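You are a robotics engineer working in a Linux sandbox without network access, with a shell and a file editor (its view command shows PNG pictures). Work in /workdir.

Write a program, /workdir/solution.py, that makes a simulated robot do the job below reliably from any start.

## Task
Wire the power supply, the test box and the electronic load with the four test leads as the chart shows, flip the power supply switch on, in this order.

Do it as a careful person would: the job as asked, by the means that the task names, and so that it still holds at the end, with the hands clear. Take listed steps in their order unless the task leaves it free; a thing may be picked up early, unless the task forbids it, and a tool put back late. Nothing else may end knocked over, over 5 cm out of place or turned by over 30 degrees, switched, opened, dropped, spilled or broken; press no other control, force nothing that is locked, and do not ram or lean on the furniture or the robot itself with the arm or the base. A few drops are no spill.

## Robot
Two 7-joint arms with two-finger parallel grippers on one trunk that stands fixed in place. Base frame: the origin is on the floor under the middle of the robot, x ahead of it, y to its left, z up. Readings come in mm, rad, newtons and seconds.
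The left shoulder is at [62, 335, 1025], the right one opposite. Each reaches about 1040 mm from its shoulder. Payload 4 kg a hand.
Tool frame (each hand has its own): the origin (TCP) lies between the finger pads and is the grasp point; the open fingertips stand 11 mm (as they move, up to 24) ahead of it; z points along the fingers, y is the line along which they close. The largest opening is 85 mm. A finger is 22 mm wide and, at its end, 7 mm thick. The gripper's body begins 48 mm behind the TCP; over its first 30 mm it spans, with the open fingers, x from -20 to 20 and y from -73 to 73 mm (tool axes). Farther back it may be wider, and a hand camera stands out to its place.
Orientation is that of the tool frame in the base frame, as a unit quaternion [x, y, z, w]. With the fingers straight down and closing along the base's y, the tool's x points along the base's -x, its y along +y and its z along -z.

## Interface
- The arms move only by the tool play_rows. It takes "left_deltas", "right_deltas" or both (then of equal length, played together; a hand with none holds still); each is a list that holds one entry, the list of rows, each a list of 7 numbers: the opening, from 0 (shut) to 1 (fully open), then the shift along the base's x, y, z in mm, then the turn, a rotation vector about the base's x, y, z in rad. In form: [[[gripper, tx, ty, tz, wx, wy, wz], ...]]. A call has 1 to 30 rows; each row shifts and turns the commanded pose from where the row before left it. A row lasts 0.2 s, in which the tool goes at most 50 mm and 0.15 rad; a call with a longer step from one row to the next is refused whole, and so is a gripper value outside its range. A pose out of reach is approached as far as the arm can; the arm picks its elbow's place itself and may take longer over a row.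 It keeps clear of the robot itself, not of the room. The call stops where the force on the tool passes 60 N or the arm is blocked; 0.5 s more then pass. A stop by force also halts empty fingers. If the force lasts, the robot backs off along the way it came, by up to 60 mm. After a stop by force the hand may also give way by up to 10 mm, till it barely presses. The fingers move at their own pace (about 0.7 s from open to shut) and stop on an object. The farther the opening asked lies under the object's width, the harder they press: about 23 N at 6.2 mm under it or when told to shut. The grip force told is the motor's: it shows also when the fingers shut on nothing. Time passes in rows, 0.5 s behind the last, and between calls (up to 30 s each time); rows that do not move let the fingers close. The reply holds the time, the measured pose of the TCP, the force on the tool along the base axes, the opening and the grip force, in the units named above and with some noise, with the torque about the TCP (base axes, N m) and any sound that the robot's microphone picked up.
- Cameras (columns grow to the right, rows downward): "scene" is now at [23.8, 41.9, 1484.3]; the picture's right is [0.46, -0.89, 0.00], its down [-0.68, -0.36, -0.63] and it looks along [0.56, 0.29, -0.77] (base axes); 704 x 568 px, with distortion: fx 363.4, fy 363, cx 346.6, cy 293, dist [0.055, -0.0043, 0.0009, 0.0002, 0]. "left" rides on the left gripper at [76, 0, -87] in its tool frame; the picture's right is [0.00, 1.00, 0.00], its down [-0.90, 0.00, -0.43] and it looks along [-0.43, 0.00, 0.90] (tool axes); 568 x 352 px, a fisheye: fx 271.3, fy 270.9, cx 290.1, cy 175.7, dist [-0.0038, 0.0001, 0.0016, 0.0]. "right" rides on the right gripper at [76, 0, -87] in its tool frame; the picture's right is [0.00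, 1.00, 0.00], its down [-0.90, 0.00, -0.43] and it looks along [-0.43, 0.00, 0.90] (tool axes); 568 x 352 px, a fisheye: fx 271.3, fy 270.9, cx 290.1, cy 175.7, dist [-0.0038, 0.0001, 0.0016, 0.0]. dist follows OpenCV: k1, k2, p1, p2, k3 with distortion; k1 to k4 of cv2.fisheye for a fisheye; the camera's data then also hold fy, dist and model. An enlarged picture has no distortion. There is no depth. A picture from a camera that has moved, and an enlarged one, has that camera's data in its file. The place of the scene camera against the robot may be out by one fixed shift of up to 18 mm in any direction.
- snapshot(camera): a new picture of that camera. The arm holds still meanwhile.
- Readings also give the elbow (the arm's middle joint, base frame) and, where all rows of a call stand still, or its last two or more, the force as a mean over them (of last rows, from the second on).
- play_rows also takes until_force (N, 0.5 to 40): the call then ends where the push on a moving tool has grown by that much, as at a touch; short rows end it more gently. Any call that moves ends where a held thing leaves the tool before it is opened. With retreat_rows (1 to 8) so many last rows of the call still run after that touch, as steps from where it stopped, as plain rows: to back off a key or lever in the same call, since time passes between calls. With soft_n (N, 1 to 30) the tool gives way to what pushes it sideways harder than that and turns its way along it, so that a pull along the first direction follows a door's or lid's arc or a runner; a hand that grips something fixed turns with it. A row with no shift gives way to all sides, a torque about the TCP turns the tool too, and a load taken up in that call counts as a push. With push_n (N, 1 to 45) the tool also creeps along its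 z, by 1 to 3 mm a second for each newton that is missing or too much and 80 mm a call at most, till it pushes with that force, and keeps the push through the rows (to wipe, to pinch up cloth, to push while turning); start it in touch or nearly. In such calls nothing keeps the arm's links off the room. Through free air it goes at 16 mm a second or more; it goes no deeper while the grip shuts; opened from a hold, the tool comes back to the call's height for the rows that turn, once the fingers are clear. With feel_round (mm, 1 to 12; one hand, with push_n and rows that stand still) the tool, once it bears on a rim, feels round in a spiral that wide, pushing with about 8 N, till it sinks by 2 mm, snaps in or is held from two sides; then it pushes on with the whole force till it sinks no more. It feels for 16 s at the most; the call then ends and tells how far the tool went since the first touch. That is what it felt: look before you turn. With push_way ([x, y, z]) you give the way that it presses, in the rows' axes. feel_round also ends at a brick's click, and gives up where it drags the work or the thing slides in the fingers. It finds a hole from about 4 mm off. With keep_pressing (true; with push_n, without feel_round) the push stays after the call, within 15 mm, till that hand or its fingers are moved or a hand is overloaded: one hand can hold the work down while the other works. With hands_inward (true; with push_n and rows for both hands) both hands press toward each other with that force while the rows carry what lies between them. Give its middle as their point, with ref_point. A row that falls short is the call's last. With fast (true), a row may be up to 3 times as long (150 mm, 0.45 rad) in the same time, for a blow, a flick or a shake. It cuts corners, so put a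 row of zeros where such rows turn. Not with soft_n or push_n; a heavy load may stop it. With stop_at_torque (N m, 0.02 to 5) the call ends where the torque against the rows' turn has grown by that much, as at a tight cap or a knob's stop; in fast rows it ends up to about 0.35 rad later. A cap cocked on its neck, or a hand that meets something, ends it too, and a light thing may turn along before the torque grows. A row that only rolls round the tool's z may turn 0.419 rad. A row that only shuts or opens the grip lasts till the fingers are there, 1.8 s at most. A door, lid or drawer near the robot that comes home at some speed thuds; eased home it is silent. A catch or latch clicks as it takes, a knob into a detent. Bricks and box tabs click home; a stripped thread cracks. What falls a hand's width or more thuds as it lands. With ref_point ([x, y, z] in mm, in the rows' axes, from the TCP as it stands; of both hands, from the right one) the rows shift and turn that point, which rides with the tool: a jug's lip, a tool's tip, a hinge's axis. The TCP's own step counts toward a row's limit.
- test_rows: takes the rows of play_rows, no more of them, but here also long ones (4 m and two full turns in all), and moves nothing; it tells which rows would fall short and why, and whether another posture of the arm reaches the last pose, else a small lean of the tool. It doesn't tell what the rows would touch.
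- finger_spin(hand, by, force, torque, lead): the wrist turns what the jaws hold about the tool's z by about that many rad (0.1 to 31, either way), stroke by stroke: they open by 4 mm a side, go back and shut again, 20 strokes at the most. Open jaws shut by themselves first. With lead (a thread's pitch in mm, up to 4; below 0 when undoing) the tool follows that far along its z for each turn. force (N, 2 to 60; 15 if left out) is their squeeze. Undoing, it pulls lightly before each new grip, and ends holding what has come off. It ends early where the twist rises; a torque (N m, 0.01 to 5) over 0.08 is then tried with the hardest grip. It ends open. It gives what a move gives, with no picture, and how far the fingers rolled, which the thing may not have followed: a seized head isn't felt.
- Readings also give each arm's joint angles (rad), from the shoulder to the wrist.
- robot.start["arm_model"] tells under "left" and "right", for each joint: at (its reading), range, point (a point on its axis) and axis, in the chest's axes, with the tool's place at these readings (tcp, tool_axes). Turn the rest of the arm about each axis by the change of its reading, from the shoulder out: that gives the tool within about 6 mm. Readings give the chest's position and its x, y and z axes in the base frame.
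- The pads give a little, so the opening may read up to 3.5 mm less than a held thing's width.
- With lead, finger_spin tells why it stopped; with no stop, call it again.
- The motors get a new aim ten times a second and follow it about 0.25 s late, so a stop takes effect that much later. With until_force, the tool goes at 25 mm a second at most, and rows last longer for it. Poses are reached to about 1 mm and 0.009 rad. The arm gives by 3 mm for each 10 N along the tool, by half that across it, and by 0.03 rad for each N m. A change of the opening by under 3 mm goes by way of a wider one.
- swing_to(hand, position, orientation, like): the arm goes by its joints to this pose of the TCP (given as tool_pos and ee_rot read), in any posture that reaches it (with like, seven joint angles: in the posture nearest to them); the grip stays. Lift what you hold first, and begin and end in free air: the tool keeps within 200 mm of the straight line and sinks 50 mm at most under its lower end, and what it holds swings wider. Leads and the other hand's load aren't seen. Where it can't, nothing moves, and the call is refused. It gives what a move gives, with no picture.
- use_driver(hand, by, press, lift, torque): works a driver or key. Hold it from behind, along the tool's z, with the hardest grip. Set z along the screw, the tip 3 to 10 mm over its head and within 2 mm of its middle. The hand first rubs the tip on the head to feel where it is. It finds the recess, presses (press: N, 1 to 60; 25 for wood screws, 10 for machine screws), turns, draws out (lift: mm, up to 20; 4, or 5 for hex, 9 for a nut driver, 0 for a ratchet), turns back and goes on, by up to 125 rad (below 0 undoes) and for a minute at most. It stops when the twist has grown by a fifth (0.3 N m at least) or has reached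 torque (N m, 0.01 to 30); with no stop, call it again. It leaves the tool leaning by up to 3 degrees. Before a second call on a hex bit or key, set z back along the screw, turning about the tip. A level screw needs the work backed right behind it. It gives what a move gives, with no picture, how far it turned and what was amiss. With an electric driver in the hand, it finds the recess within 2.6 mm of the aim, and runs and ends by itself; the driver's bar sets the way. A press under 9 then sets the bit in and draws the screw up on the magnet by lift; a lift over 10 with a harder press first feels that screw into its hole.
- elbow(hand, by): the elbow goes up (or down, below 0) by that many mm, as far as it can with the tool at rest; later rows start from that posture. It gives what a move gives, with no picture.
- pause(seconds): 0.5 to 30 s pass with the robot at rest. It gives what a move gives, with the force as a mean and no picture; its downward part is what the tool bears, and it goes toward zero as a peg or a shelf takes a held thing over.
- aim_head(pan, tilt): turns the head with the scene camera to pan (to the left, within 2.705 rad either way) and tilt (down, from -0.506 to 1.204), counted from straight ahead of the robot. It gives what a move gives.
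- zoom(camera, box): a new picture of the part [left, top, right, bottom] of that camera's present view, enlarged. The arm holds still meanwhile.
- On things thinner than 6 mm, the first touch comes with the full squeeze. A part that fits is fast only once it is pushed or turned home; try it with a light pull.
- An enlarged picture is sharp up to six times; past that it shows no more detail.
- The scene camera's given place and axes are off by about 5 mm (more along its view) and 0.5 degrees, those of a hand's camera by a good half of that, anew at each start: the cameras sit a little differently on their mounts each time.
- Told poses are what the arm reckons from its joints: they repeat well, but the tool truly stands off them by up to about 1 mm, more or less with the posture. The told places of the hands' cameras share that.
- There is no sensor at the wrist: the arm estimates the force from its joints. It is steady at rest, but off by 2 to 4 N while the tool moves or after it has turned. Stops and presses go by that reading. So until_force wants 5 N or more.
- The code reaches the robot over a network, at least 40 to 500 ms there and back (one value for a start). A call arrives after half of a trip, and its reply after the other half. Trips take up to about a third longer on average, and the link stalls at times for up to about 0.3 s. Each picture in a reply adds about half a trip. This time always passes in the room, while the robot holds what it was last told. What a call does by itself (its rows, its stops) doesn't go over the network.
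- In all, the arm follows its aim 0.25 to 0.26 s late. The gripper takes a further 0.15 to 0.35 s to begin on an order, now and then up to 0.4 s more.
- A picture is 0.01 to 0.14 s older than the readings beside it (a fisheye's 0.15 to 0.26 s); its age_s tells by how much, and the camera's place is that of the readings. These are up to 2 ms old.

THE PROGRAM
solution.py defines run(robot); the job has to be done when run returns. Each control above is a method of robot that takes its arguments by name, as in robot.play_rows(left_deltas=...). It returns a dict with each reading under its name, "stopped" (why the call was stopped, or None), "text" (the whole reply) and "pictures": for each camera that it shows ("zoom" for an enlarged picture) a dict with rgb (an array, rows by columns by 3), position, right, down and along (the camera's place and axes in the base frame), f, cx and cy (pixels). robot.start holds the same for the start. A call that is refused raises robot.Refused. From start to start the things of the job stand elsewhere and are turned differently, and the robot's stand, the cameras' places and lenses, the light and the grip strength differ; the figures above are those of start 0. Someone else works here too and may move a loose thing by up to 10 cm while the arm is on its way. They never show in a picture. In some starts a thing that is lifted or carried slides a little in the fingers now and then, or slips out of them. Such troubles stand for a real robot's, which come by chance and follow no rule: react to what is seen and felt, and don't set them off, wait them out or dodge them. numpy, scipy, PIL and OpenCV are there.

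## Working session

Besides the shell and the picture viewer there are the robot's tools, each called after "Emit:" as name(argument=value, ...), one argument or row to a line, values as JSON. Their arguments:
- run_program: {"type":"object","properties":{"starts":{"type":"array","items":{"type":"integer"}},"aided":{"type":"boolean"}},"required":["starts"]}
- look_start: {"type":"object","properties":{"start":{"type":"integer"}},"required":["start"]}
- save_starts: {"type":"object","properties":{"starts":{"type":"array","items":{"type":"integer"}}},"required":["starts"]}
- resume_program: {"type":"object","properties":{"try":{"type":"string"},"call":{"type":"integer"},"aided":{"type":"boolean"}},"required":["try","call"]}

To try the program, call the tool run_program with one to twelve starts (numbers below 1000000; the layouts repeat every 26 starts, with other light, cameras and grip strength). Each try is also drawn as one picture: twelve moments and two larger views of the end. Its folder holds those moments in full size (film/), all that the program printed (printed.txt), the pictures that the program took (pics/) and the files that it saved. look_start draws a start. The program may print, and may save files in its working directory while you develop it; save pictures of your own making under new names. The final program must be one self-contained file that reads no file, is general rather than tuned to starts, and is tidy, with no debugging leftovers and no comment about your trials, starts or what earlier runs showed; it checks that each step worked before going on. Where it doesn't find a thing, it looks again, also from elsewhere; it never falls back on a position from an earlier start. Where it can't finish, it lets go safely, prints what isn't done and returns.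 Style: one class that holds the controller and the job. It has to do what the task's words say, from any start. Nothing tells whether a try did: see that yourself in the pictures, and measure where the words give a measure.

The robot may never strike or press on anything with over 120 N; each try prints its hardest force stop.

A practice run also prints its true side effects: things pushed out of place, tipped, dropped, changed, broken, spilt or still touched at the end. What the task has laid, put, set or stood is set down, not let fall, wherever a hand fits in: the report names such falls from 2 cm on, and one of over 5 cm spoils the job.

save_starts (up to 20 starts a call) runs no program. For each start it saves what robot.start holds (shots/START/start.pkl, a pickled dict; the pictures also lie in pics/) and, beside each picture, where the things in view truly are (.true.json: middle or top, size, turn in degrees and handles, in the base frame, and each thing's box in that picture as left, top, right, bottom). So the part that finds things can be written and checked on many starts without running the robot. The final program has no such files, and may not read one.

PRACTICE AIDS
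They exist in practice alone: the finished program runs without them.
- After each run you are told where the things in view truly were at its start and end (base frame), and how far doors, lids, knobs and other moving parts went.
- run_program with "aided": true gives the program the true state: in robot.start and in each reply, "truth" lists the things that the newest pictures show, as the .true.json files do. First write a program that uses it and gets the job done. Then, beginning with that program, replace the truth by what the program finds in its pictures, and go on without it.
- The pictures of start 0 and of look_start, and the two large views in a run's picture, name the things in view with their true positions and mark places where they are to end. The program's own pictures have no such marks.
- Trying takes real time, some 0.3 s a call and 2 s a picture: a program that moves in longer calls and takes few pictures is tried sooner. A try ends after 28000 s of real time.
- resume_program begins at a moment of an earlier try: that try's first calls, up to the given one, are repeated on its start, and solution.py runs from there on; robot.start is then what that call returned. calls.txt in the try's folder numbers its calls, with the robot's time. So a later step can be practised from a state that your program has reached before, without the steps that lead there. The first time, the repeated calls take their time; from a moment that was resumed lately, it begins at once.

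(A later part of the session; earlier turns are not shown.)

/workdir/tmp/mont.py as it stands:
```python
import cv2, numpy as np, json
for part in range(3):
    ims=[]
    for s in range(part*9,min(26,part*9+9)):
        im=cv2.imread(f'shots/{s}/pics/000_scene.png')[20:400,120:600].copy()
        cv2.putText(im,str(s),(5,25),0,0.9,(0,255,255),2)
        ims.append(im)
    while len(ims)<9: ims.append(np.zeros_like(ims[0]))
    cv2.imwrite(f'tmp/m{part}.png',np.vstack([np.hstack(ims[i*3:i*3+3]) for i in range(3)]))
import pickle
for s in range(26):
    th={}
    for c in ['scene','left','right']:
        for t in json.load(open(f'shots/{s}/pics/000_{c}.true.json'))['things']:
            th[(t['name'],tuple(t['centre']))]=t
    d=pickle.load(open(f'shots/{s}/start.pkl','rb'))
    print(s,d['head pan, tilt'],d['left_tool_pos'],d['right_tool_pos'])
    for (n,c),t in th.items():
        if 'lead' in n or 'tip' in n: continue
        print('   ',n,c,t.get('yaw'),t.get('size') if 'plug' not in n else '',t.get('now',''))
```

View /workdir/tmp/m0.png

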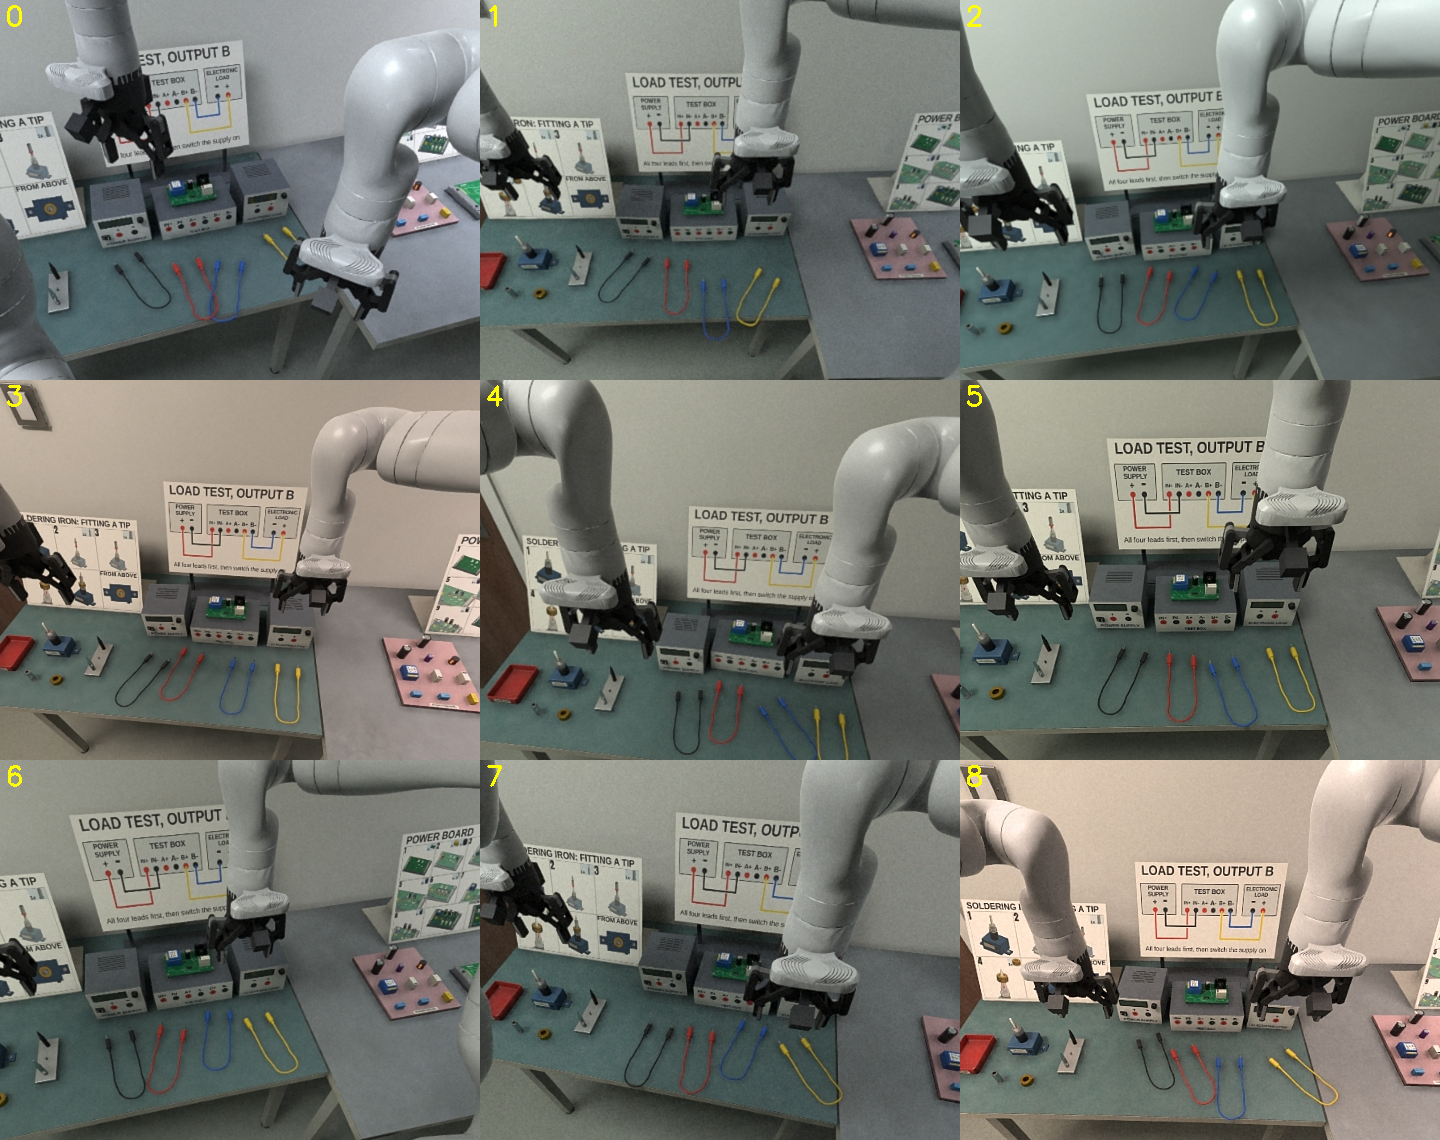

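View /workdir/tmp/m1.png

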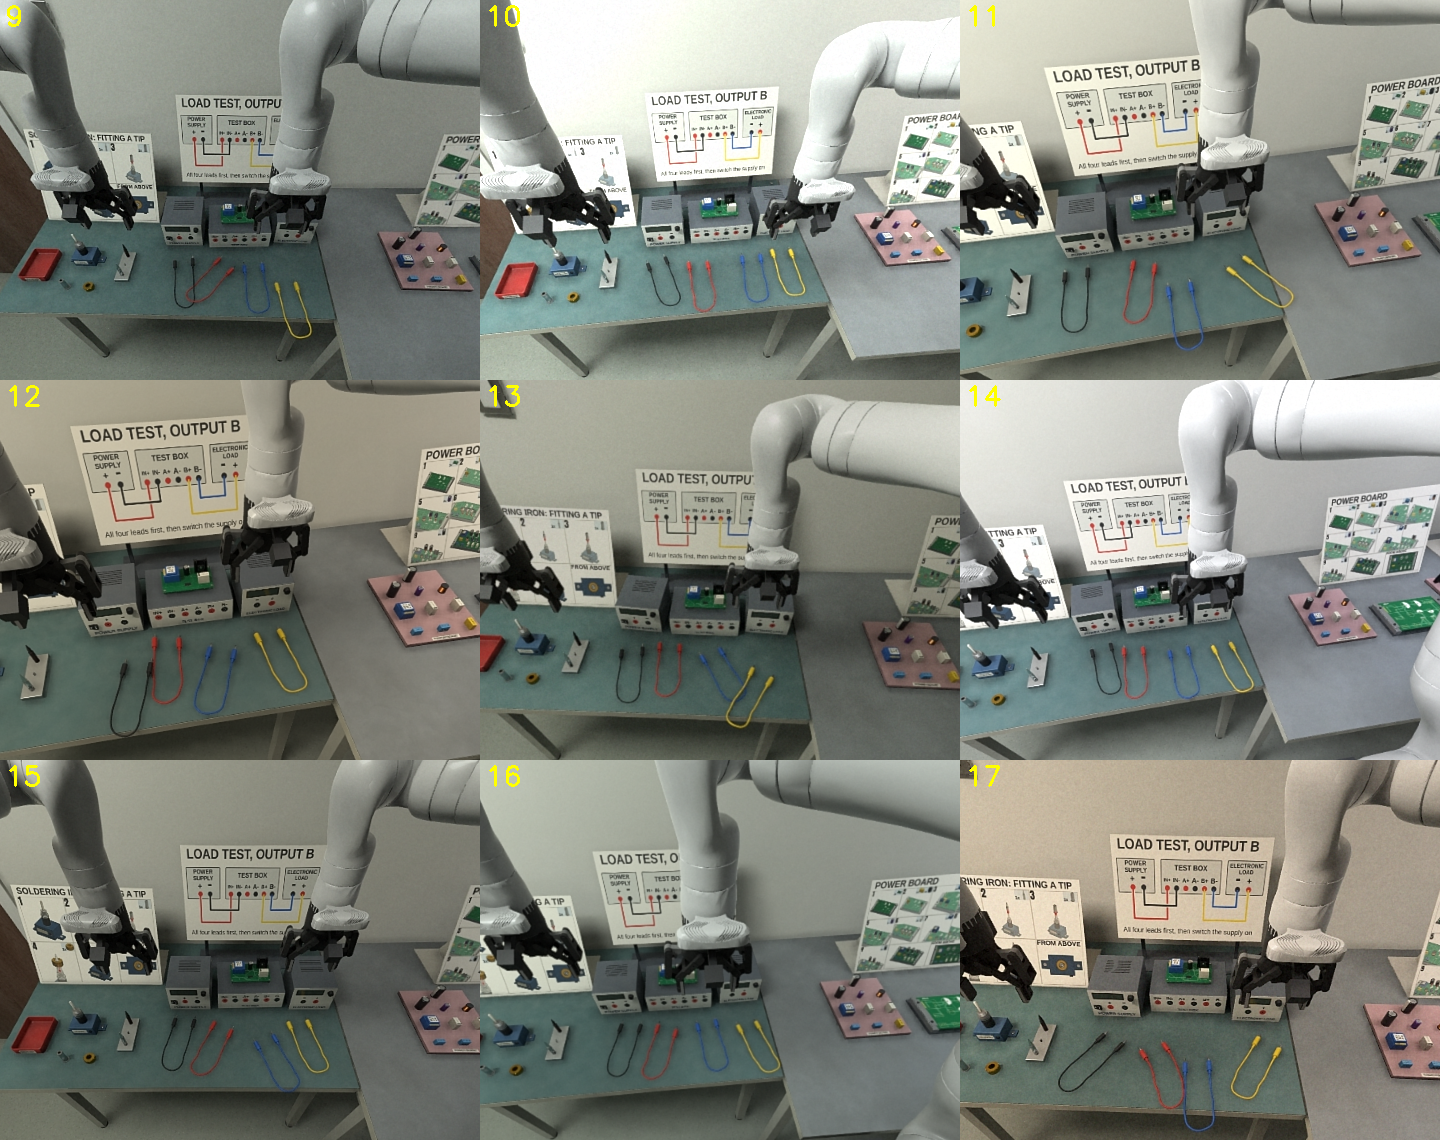

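View /workdir/tmp/m2.png

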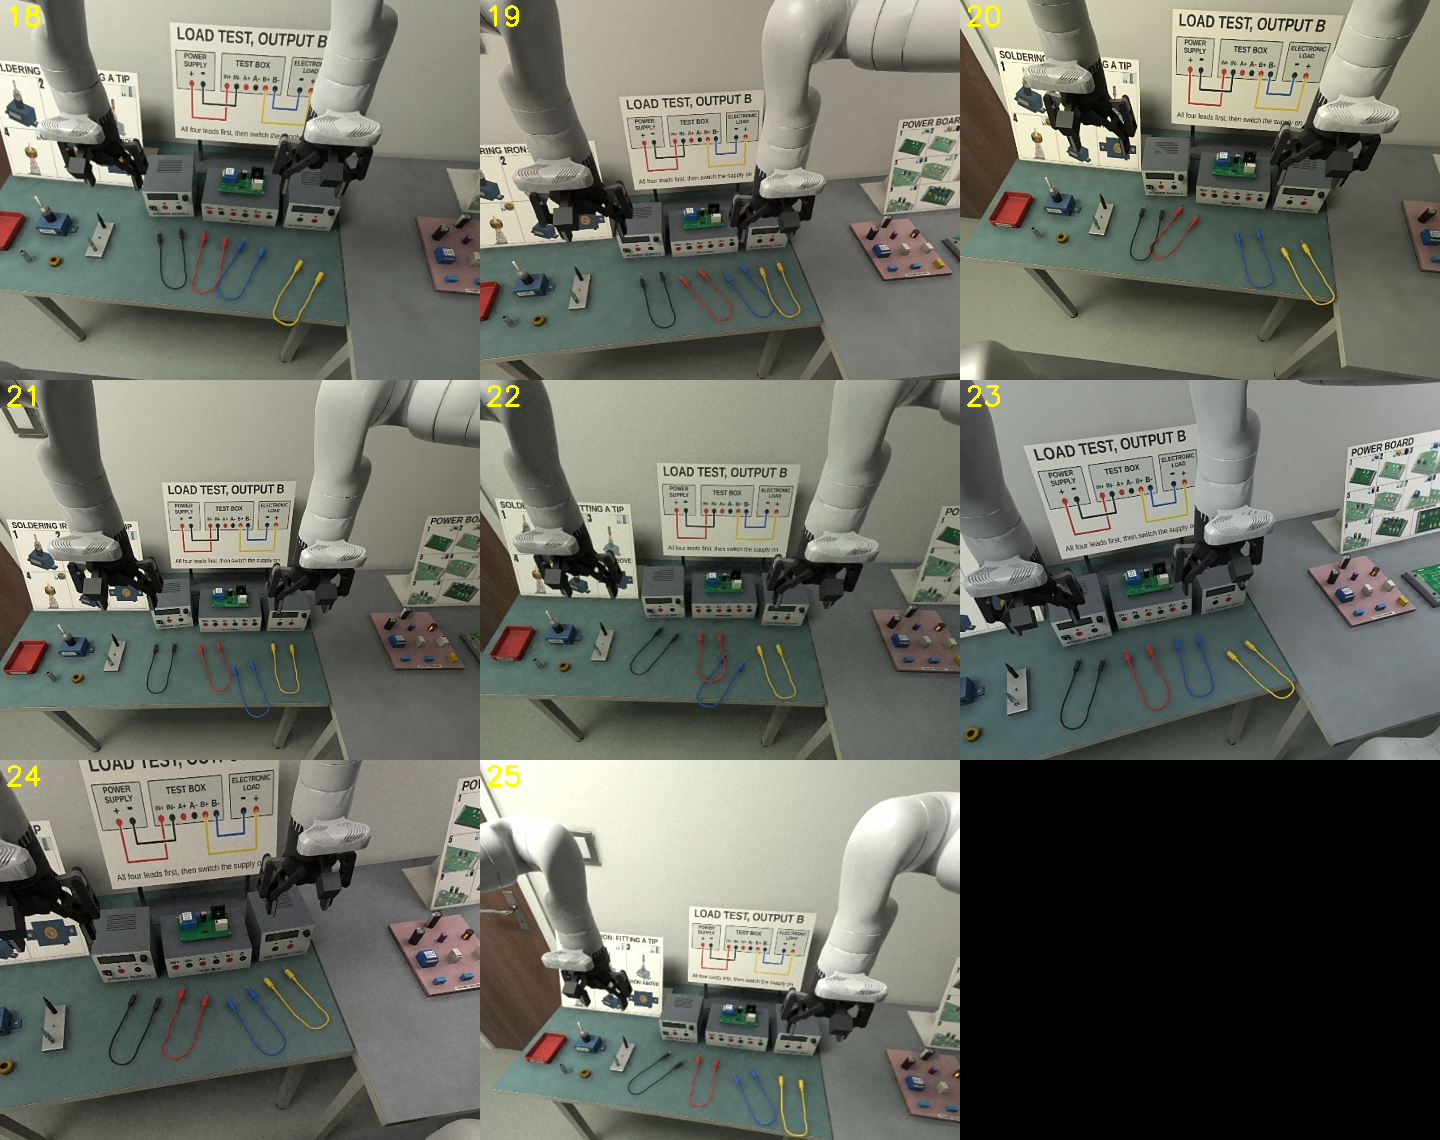

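```bash
cd /workdir; python3 tmp/mont.py | tail -n +147 | grep -v "plug" 
```

```text
14 [-0.18, 0.929] [478.4, 258.3, 1051.4] [442.3, -126.3, 1051.9]
    power supply switch (691.0, 217.0, 782.0) None None -12.0
15 [-0.005, 0.96] [497.4, 221.7, 1040.5] [511.3, -184.1, 1037.9]
    power supply switch (628.0, 171.0, 782.0) None None -12.0
16 [-0.105, 0.963] [472.9, 268.9, 1071.8] [373.5, -42.3, 1106.2]
    power supply switch (628.0, 271.0, 782.0) None None -12.0
17 [0.042, 0.895] [433.4, 328.2, 1069.4] [440.5, -131.7, 1068.6]
    power supply switch (678.0, 271.0, 782.0) None None -12.0
18 [0.103, 1.025] [472.1, 269.4, 1019.2] [447.8, -104.9, 1066.3]
    power supply switch (627.0, 273.0, 782.0) None None -12.0
19 [-0.115, 0.897] [435.0, 148.9, 1097.8] [429.0, -165.2, 1065.1]
    power supply switch (691.0, 171.0, 782.0) None None -12.0
20 [0.127, 1.045] [483.9, 247.3, 1081.9] [440.6, -133.9, 1086.1]
    power supply switch (690.0, 227.0, 782.0) None None -12.0
21 [-0.009, 0.918] [424.0, 178.4, 1113.3] [430.8, -161.5, 1093.5]
    power supply switch (694.0, 221.0, 782.0) None None -12.0
22 [0.03, 0.948] [474.7, 263.8, 1063.8] [431.8, -158.7, 1093.5]
    power supply switch (698.0, 219.0, 782.0) None None -12.0
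23 [-0.302, 0.956] [449.4, 96.6, 1037.3] [417.4, -193.9, 1073.7]
    power supply switch (628.0, 121.0, 782.0) None None -12.0
24 [-0.169, 1.04] [431.2, 159.9, 1097.8] [497.7, -217.8, 1044.7]
    power supply switch (640.0, 176.0, 782.0) None None -12.0
    electronic load (718.0, -271.0, 792.0) -88.0 [136.0, 160.0, 104.0] 
    test box (705.0, -75.0, 801.0) -90.0 [216.0, 150.0, 122.0] 
25 [0.159, 0.813] [499.3, 345.7, 1061.9] [441.3, -128.6, 1097.8]
    power supply switch (678.0, 277.0, 782.0) None None -12.0
```

```bash
cd /workdir; cat > tmp/base.py <<'E'
import numpy as np, cv2, pickle, os
from scipy.spatial.transform import Rotation as Rot

def tool_R(yaw, tilt):
    return (Rot.from_euler('z', yaw) * Rot.from_euler('y', -tilt)).as_matrix() @ np.diag([-1., 1, -1])

class B:
    def __init__(s, robot):
        s.r = robot; s.last = robot.start; s.grip = {'left': 1., 'right': 1.}; s.n = 0
        s.cmd = {h: s.pose(h) for h in ('left', 'right')}
    def pose(s, h):
        return np.array(s.last[h + '_tool_pos'], float), Rot.from_quat(s.last[h + '_ee_rot']).as_matrix()
    def move(s, h, p, R=None, g=None, step=40, **kw):
        p0, R0 = s.cmd[h]
        R = R0 if R is None else R
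        if g is not None: s.grip[h] = g
        d = np.array(p, float) - p0; w = Rot.from_matrix(R @ R0.T).as_rotvec()
        n = int(max(1, np.ceil(np.linalg.norm(d) / step), np.ceil(np.linalg.norm(w) / .12)))
        rows = [[s.grip[h], *(d / n), *(w / n)]] * n
        s.last = s.r.play_rows(**{h + '_deltas': [[[float(x) for x in r] for r in rows]]}, **kw)
        s.cmd[h] = (np.array(p, float), R) if not s.last['stopped'] else s.pose(h)
        print('move', h, np.round(p, 1), '->', s.last[h + '_tool_pos'], s.last['stopped'], list(s.last['pictures']), s.last[h+'_force'], s.last[h+'_grip_width'])
        return s.last
    def keep(s, name, rep):
        pickle.dump(rep, open(name + '.pkl', 'wb'))
        return rep
E
cat tmp/base.py > solution.py; cat >> solution.py <<'E'

def run(robot):
    b = B(robot)
    print(os.getcwd(), [m for m in dir(robot) if not m.startswith('_')])
    r = b.move('right', [400, -380, 1050]); print(r['text'])
    b.move('left', [400, 450, 1050])
    r = b.keep('s1', robot.snapshot(camera='scene')); print(r['text'])
    r = b.keep('z1', robot.zoom(camera='scene', box=[270, 80, 450, 230])); print(r['text']); print({k: v for k, v in r['pictures']['zoom'].items() if k != 'rgb'}, r['pictures']['zoom']['rgb'].shape)
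    r = b.keep('z2', robot.zoom(camera='scene', box=[250, 210, 450, 300])); print({k: v for k, v in r['pictures']['zoom'].items() if k != 'rgb'}, r['pictures']['zoom']['rgb'].shape)
    r = b.keep('z3', robot.zoom(camera='scene', box=[220, 270, 440, 380]))
    b.move('left', [540, 280, 860], tool_R(0, np.radians(30)))
    b.keep('l1', robot.snapshot(camera='left'))
    r = b.keep('l1z', robot.zoom(camera='left', box=[150, 30, 430, 230])); print({k: v for k, v in r['pictures']['zoom'].items() if k != 'rgb'}, r['pictures']['zoom']['rgb'].shape)
    b.move('left', [570, 280, 800], tool_R(0, np.radians(30)))
    b.keep('l2', robot.snapshot(camera='left'))
    b.keep('l2z', robot.zoom(camera='left', box=[150, 30, 430, 230]))
    b.move('right', [570, 60, 850], tool_R(0, np.radians(30)))
    b.move('right', [570, 60, 800], tool_R(0, np.radians(30)))
    b.keep('r1', robot.snapshot(camera='right'))
    b.keep('r1z', robot.zoom(camera='right', box=[120, 30, 460, 230]))
    b.move('right', [570, -130, 800], tool_R(0, np.radians(30)))
    b.keep('r2', robot.snapshot(camera='right'))
    b.keep('r2z', robot.zoom(camera='right', box=[150, 30, 430, 230]))
    b.move('right', [545, -130, 800], tool_R(0, np.radians(0)))
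    b.keep('r3', robot.snapshot(camera='right'))
    b.keep('r3z', robot.zoom(camera='right', box=[150, 60, 430, 260]))
    b.move('left', [540, 280, 800], tool_R(0, np.radians(0)))
    b.keep('l3', robot.snapshot(camera='left'))
    b.keep('l3z', robot.zoom(camera='left', box=[150, 60, 430, 260]))
E
```

```text
(no output)
```

Emit:
run_program(
  starts=[3],
  aided=true,
)

```text
start 3: the program ran to its end; ended at 19 s after 25 calls; force stops 0; side effects: none; picture: runs/004_start3/film.png
truly, at the start (base frame, mm): black test lead middle [443.0, 320.0, 743.0]; black plug middle [549.0, 307.0, 746.0], turned -114.0 degrees; black plug middle [529.0, 248.0, 746.0], turned -114.0 degrees; red test lead middle [473.0, 199.0, 743.0]; red plug middle [586.0, 201.0, 746.0], turned -104.0 degrees; red plug middle [563.0, 143.0, 746.0], turned -104.0 degrees; blue test lead middle [447.0, 25.0, 743.0]; blue plug middle [552.0, 40.0, 746.0], turned -99.0 degrees; blue plug middle [546.0, -22.0, 746.0], turned -99.0 degrees; yellow test lead middle [440.0, -124.0, 743.0]; yellow plug middle [549.0, -99.0, 746.0], turned -93.0 degrees; yellow plug middle [540.0, -160.0, 746.0], turned -93.0 degrees; power supply switch middle [640.0, 317.0, 782.0], turned to -12.0 degrees (shut -12.0, open 12.0); electronic load middle [706.0, -130.0, 792.0], turned -89.0 degrees; new tip middle [485.0, 455.0, 783.0], turned -90.0 degrees; burnt tip middle [565.0, 455.0, 783.0], turned -90.0 degrees
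truly, at the end (base frame, mm): black test lead middle [443.0, 320.0, 743.0]; black plug middle [549.0, 307.0, 746.0], turned -114.0 degrees; black plug middle [529.0, 248.0, 746.0], turned -114.0 degrees; red test lead middle [473.0, 199.0, 743.0]; red plug middle [586.0, 201.0, 746.0], turned -104.0 degrees; red plug middle [563.0, 143.0, 746.0], turned -104.0 degrees; blue test lead middle [447.0, 25.0, 743.0]; blue plug middle [552.0, 40.0, 746.0], turned -99.0 degrees; blue plug middle [546.0, -22.0, 746.0], turned -99.0 degrees; yellow test lead middle [440.0, -124.0, 743.0]; yellow plug middle [549.0, -99.0, 746.0], turned -93.0 degrees; yellow plug middle [540.0, -160.0, 746.0], turned -93.0 degrees; power supply switch middle [640.0, 317.0, 782.0], turned to -12.0 degrees (shut -12.0, open 12.0); electronic load middle [706.0, -130.0, 792.0], turned -89.0 degrees; burnt tip middle [565.0, 455.0, 783.0], turned -90.0 degrees; power supply middle [716.0, 274.0, 792.0], turned -86.0 degrees
truly, parts that move: power supply switch turns from -12 (shut) to 12 (open) degrees: -12 at the start, -12 to -12 on the way, -12 at the end
/workdir/runs/004_start3 ['Refused', 'start']
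move right [ 400 -380 1050] -> [399.6, -380.4, 1049.7] None [] [0.3, -0.6, 0.5] 85.3
time: 2.4
left_tool_pos: [425.7, 400.0, 1093.2]
left_ee_rot: [-0.001, 1.0, 0.001, 0.0]
left_force: [-0.1, -1.3, -0.5]
left_ft_torque: [0.07, -0.04, -0.01]
left_grip_width: 85.3
left_grasp_force: 0.0
left_joint angles: [0.62, 0.192, 1.0, 1.573, -0.161, 1.466, -2.754]
left_elbow: [134.0, 287.1, 1436.9]
right_tool_pos: [399.6, -380.4, 1049.7]
right_ee_rot: [-0.001, 1.0, 0.001, 0.002]
right_force: [0.3, -0.6, 0.5]
right_ft_torque: [0.02, 0.04, -0.01]
right_grip_width: 85.3
right_grasp_force: 0.2
right_joint angles: [-1.068, 0.227, -1.107, 1.724, 0.206, 1.316, 3.063]
right_elbow: [94.8, -411.9, 1436.0]
right joints allow a turn about the tool's z of: [6.283, -1.047]
chest position: [-0.0, 0.1, 1024.9]
chest axes: [[1.0, 0.0, 0.0], [0.0, 1.0, 0.0], [0.0, 0.0, 1.0]]
head pan, tilt: [0.105, 0.908]
move left [ 400  450 1050] -> [399.6, 449.8, 1050.4] None [] [1.5, -0.4, 1.0] 85.3
taken
3.92 times; it has an f, cx and cy of its own
{'position': array([  31.8,    9.2, 1482.2]), 'right': array([ 0.1047, -0.9945,  0.    ]), 'down': array([-0.7842, -0.0825, -0.615 ]), 'along': array([ 0.6116,  0.0644, -0.7885]), 'f': 1124.2, 'cx': 300.5, 'cy': 814.5, 'age_s': 0.036} (570, 704, 3)
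{'position': array([  31.8,    9.2, 1482.2]), 'right': array([ 0.1047, -0.9945,  0.    ]), 'down': array([-0.7842, -0.0825, -0.615 ]), 'along': array([ 0.6116,  0.0644, -0.7885]), 'f': 1016.6, 'cx': 340.1, 'cy': 418.9, 'age_s': 0.043} (570, 704, 3)
move left [540 280 860] -> [539.9, 279.7, 859.4] None [] [-0.3, 0.6, -0.2] 85.3
{'position': array([430.5, 280.2, 896.1]), 'right': array([6.e-04, 1.e+00, 3.e-03]), 'down': array([ 0.5702, -0.0028,  0.8215]), 'along': array([ 0.8215,  0.0011, -0.5702]), 'f': 443.2, 'cx': 284.1, 'cy': 382.1, 'age_s': 0.221} (568, 568, 3)
move left [570 280 800] -> [570.2, 279.2, 799.6] None [] [0.2, -0.4, 0.3] 85.3
move right [570  60 850] -> [570.7, 59.3, 849.7] None [] [0.3, -3.2, -1.4] 85.3
move right [570  60 800] -> [570.2, 59.8, 799.6] None [] [1.5, -1.3, 0.4] 85.3
move right [ 570 -130  800] -> [569.6, -131.0, 799.8] None [] [-0.1, -1.5, 0.7] 85.3
move right [ 545 -130  800] -> [545.3, -131.1, 799.9] None [] [0.7, 0.9, 1.1] 85.3
move left [540 280 800] -> [540.3, 279.9, 799.9] None [] [0.7, -1.3, 0.4] 85.3
```

```bash
cd /workdir; ls runs/004_start3 runs/004_start3/pics runs/004_start3/film; cat runs/004_start3/calls.txt; cat > tmp/cat.py <<'E'
import sys, cv2, numpy as np
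out=sys.argv[1]; cols=int(sys.argv[2]); ims=[cv2.imread(f) for f in sys.argv[3:]]
h=max(i.shape[0] for i in ims); w=max(i.shape[1] for i in ims)
ims=[cv2.copyMakeBorder(i,0,h-i.shape[0],0,w-i.shape[1],0) for i in ims]
for i,f in zip(ims,sys.argv[3:]): cv2.putText(i,f.split('/')[-1][:-4],(3,14),0,.5,(0,255,255),1)
while len(ims)%cols: ims.append(np.zeros_like(ims[0]))
cv2.imwrite(out,np.vstack([np.hstack(ims[i:i+cols]) for i in range(0,len(ims),cols)]))
E
```

```text
runs/004_start3:
calls.txt
film
film.png
l1.pkl
l1z.pkl
l2.pkl
l2z.pkl
l3.pkl
l3z.pkl
pics
printed.txt
r1.pkl
r1z.pkl
r2.pkl
r2z.pkl
r3.pkl
r3z.pkl
s1.pkl
solution.py
z1.pkl
z2.pkl
z3.pkl

runs/004_start3/film:
00_0s.png
01_0s.png
02_4s.png
03_4s.png
04_4s.png
05_12s.png
06_12s.png
07_17s.png
08_17s.png
09_17s.png
10_19s.png
11_19s.png

runs/004_start3/pics:
000_left.json
000_left.png
000_right.json
000_right.png
000_scene.json
000_scene.png
003_scene.json
003_scene.png
004_zoom.json
004_zoom.png
005_zoom.json
005_zoom.png
006_zoom.json
006_zoom.png
008_left.json
008_left.png
009_zoom.json
009_zoom.png
011_left.json
011_left.png
012_zoom.json
012_zoom.png
016_right.json
016_right.png
017_zoom.json
017_zoom.png
019_right.json
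019_right.png
020_zoom.json
020_zoom.png
023_right.json
023_right.png
024_zoom.json
024_zoom.png
026_left.json
026_left.png
027_zoom.json
027_zoom.png
1 2.4 s play_rows
2 3.5 s play_rows
3 3.6 s snapshot
4 3.8 s zoom
5 3.9 s zoom
6 4.1 s zoom
7 6.8 s play_rows
8 6.8 s snapshot
9 7.0 s zoom
10 8.0 s play_rows
11 8.1 s snapshot
12 8.3 s zoom
13 11.5 s play_rows
14 12.5 s play_rows
15 12.6 s snapshot
16 12.7 s zoom
17 14.4 s play_rows
18 14.5 s snapshot
19 14.6 s zoom
20 16.6 s play_rows
21 16.7 s snapshot
22 16.9 s zoom
23 18.9 s play_rows
24 19.1 s snapshot
25 19.2 s zoom
```

View /workdir/runs/004_start3/film.png

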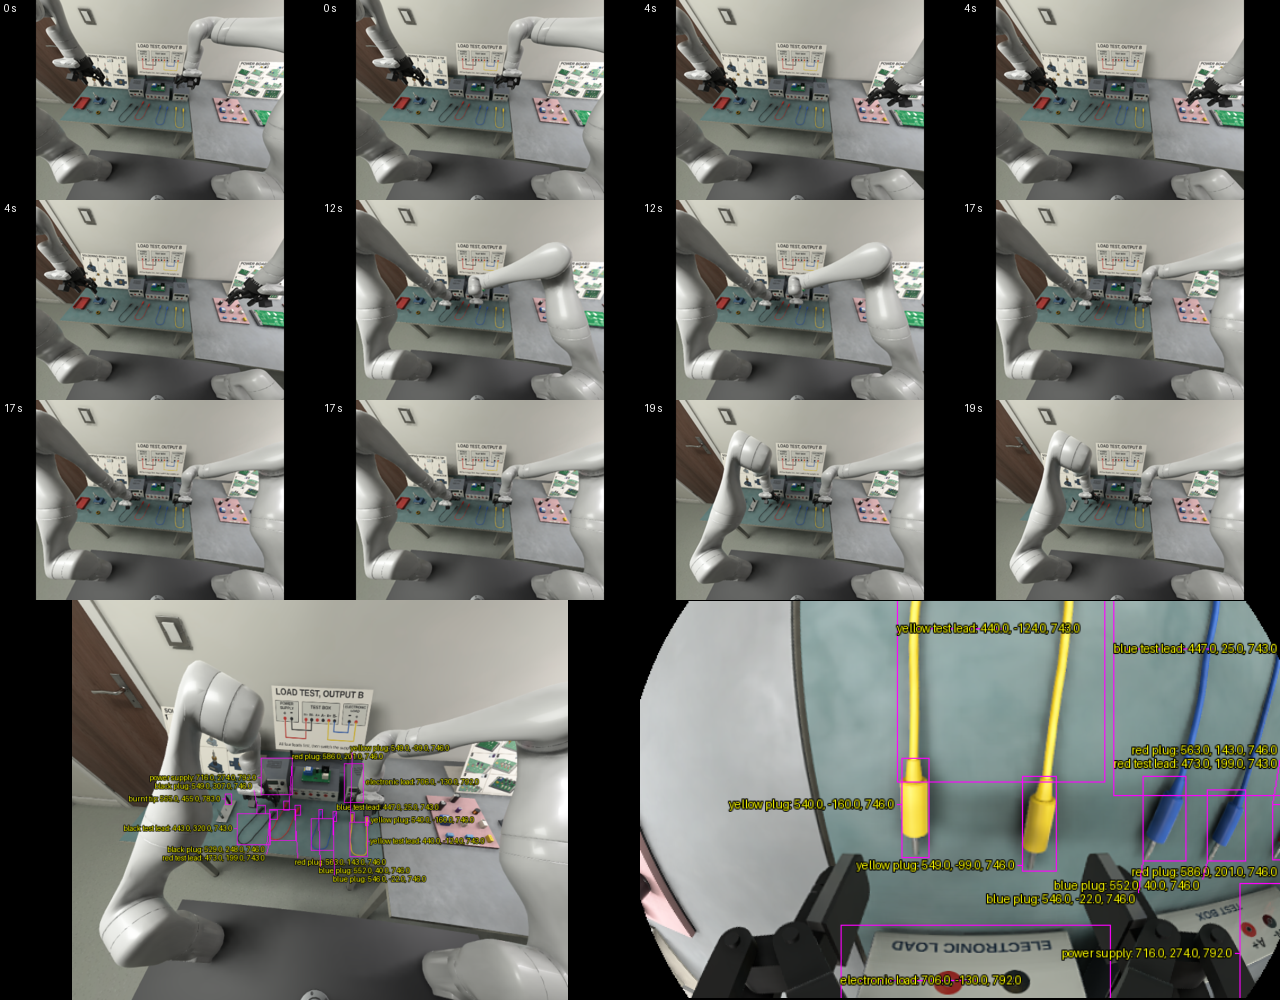

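```bash
cd /workdir/runs/004_start3/pics; python3 ../../../tmp/cat.py /workdir/tmp/a.png 2 003_scene.png 004_zoom.png 005_zoom.png 006_zoom.png; python3 ../../../tmp/cat.py /workdir/tmp/b.png 3 008_left.png 011_left.png 016_right.png 009_zoom.png 012_zoom.png 017_zoom.png; python3 ../../../tmp/cat.py /workdir/tmp/c.png 3 019_right.png 023_right.png 026_left.png 020_zoom.png 024_zoom.png 027_zoom.png
```

```text
(no output)
```

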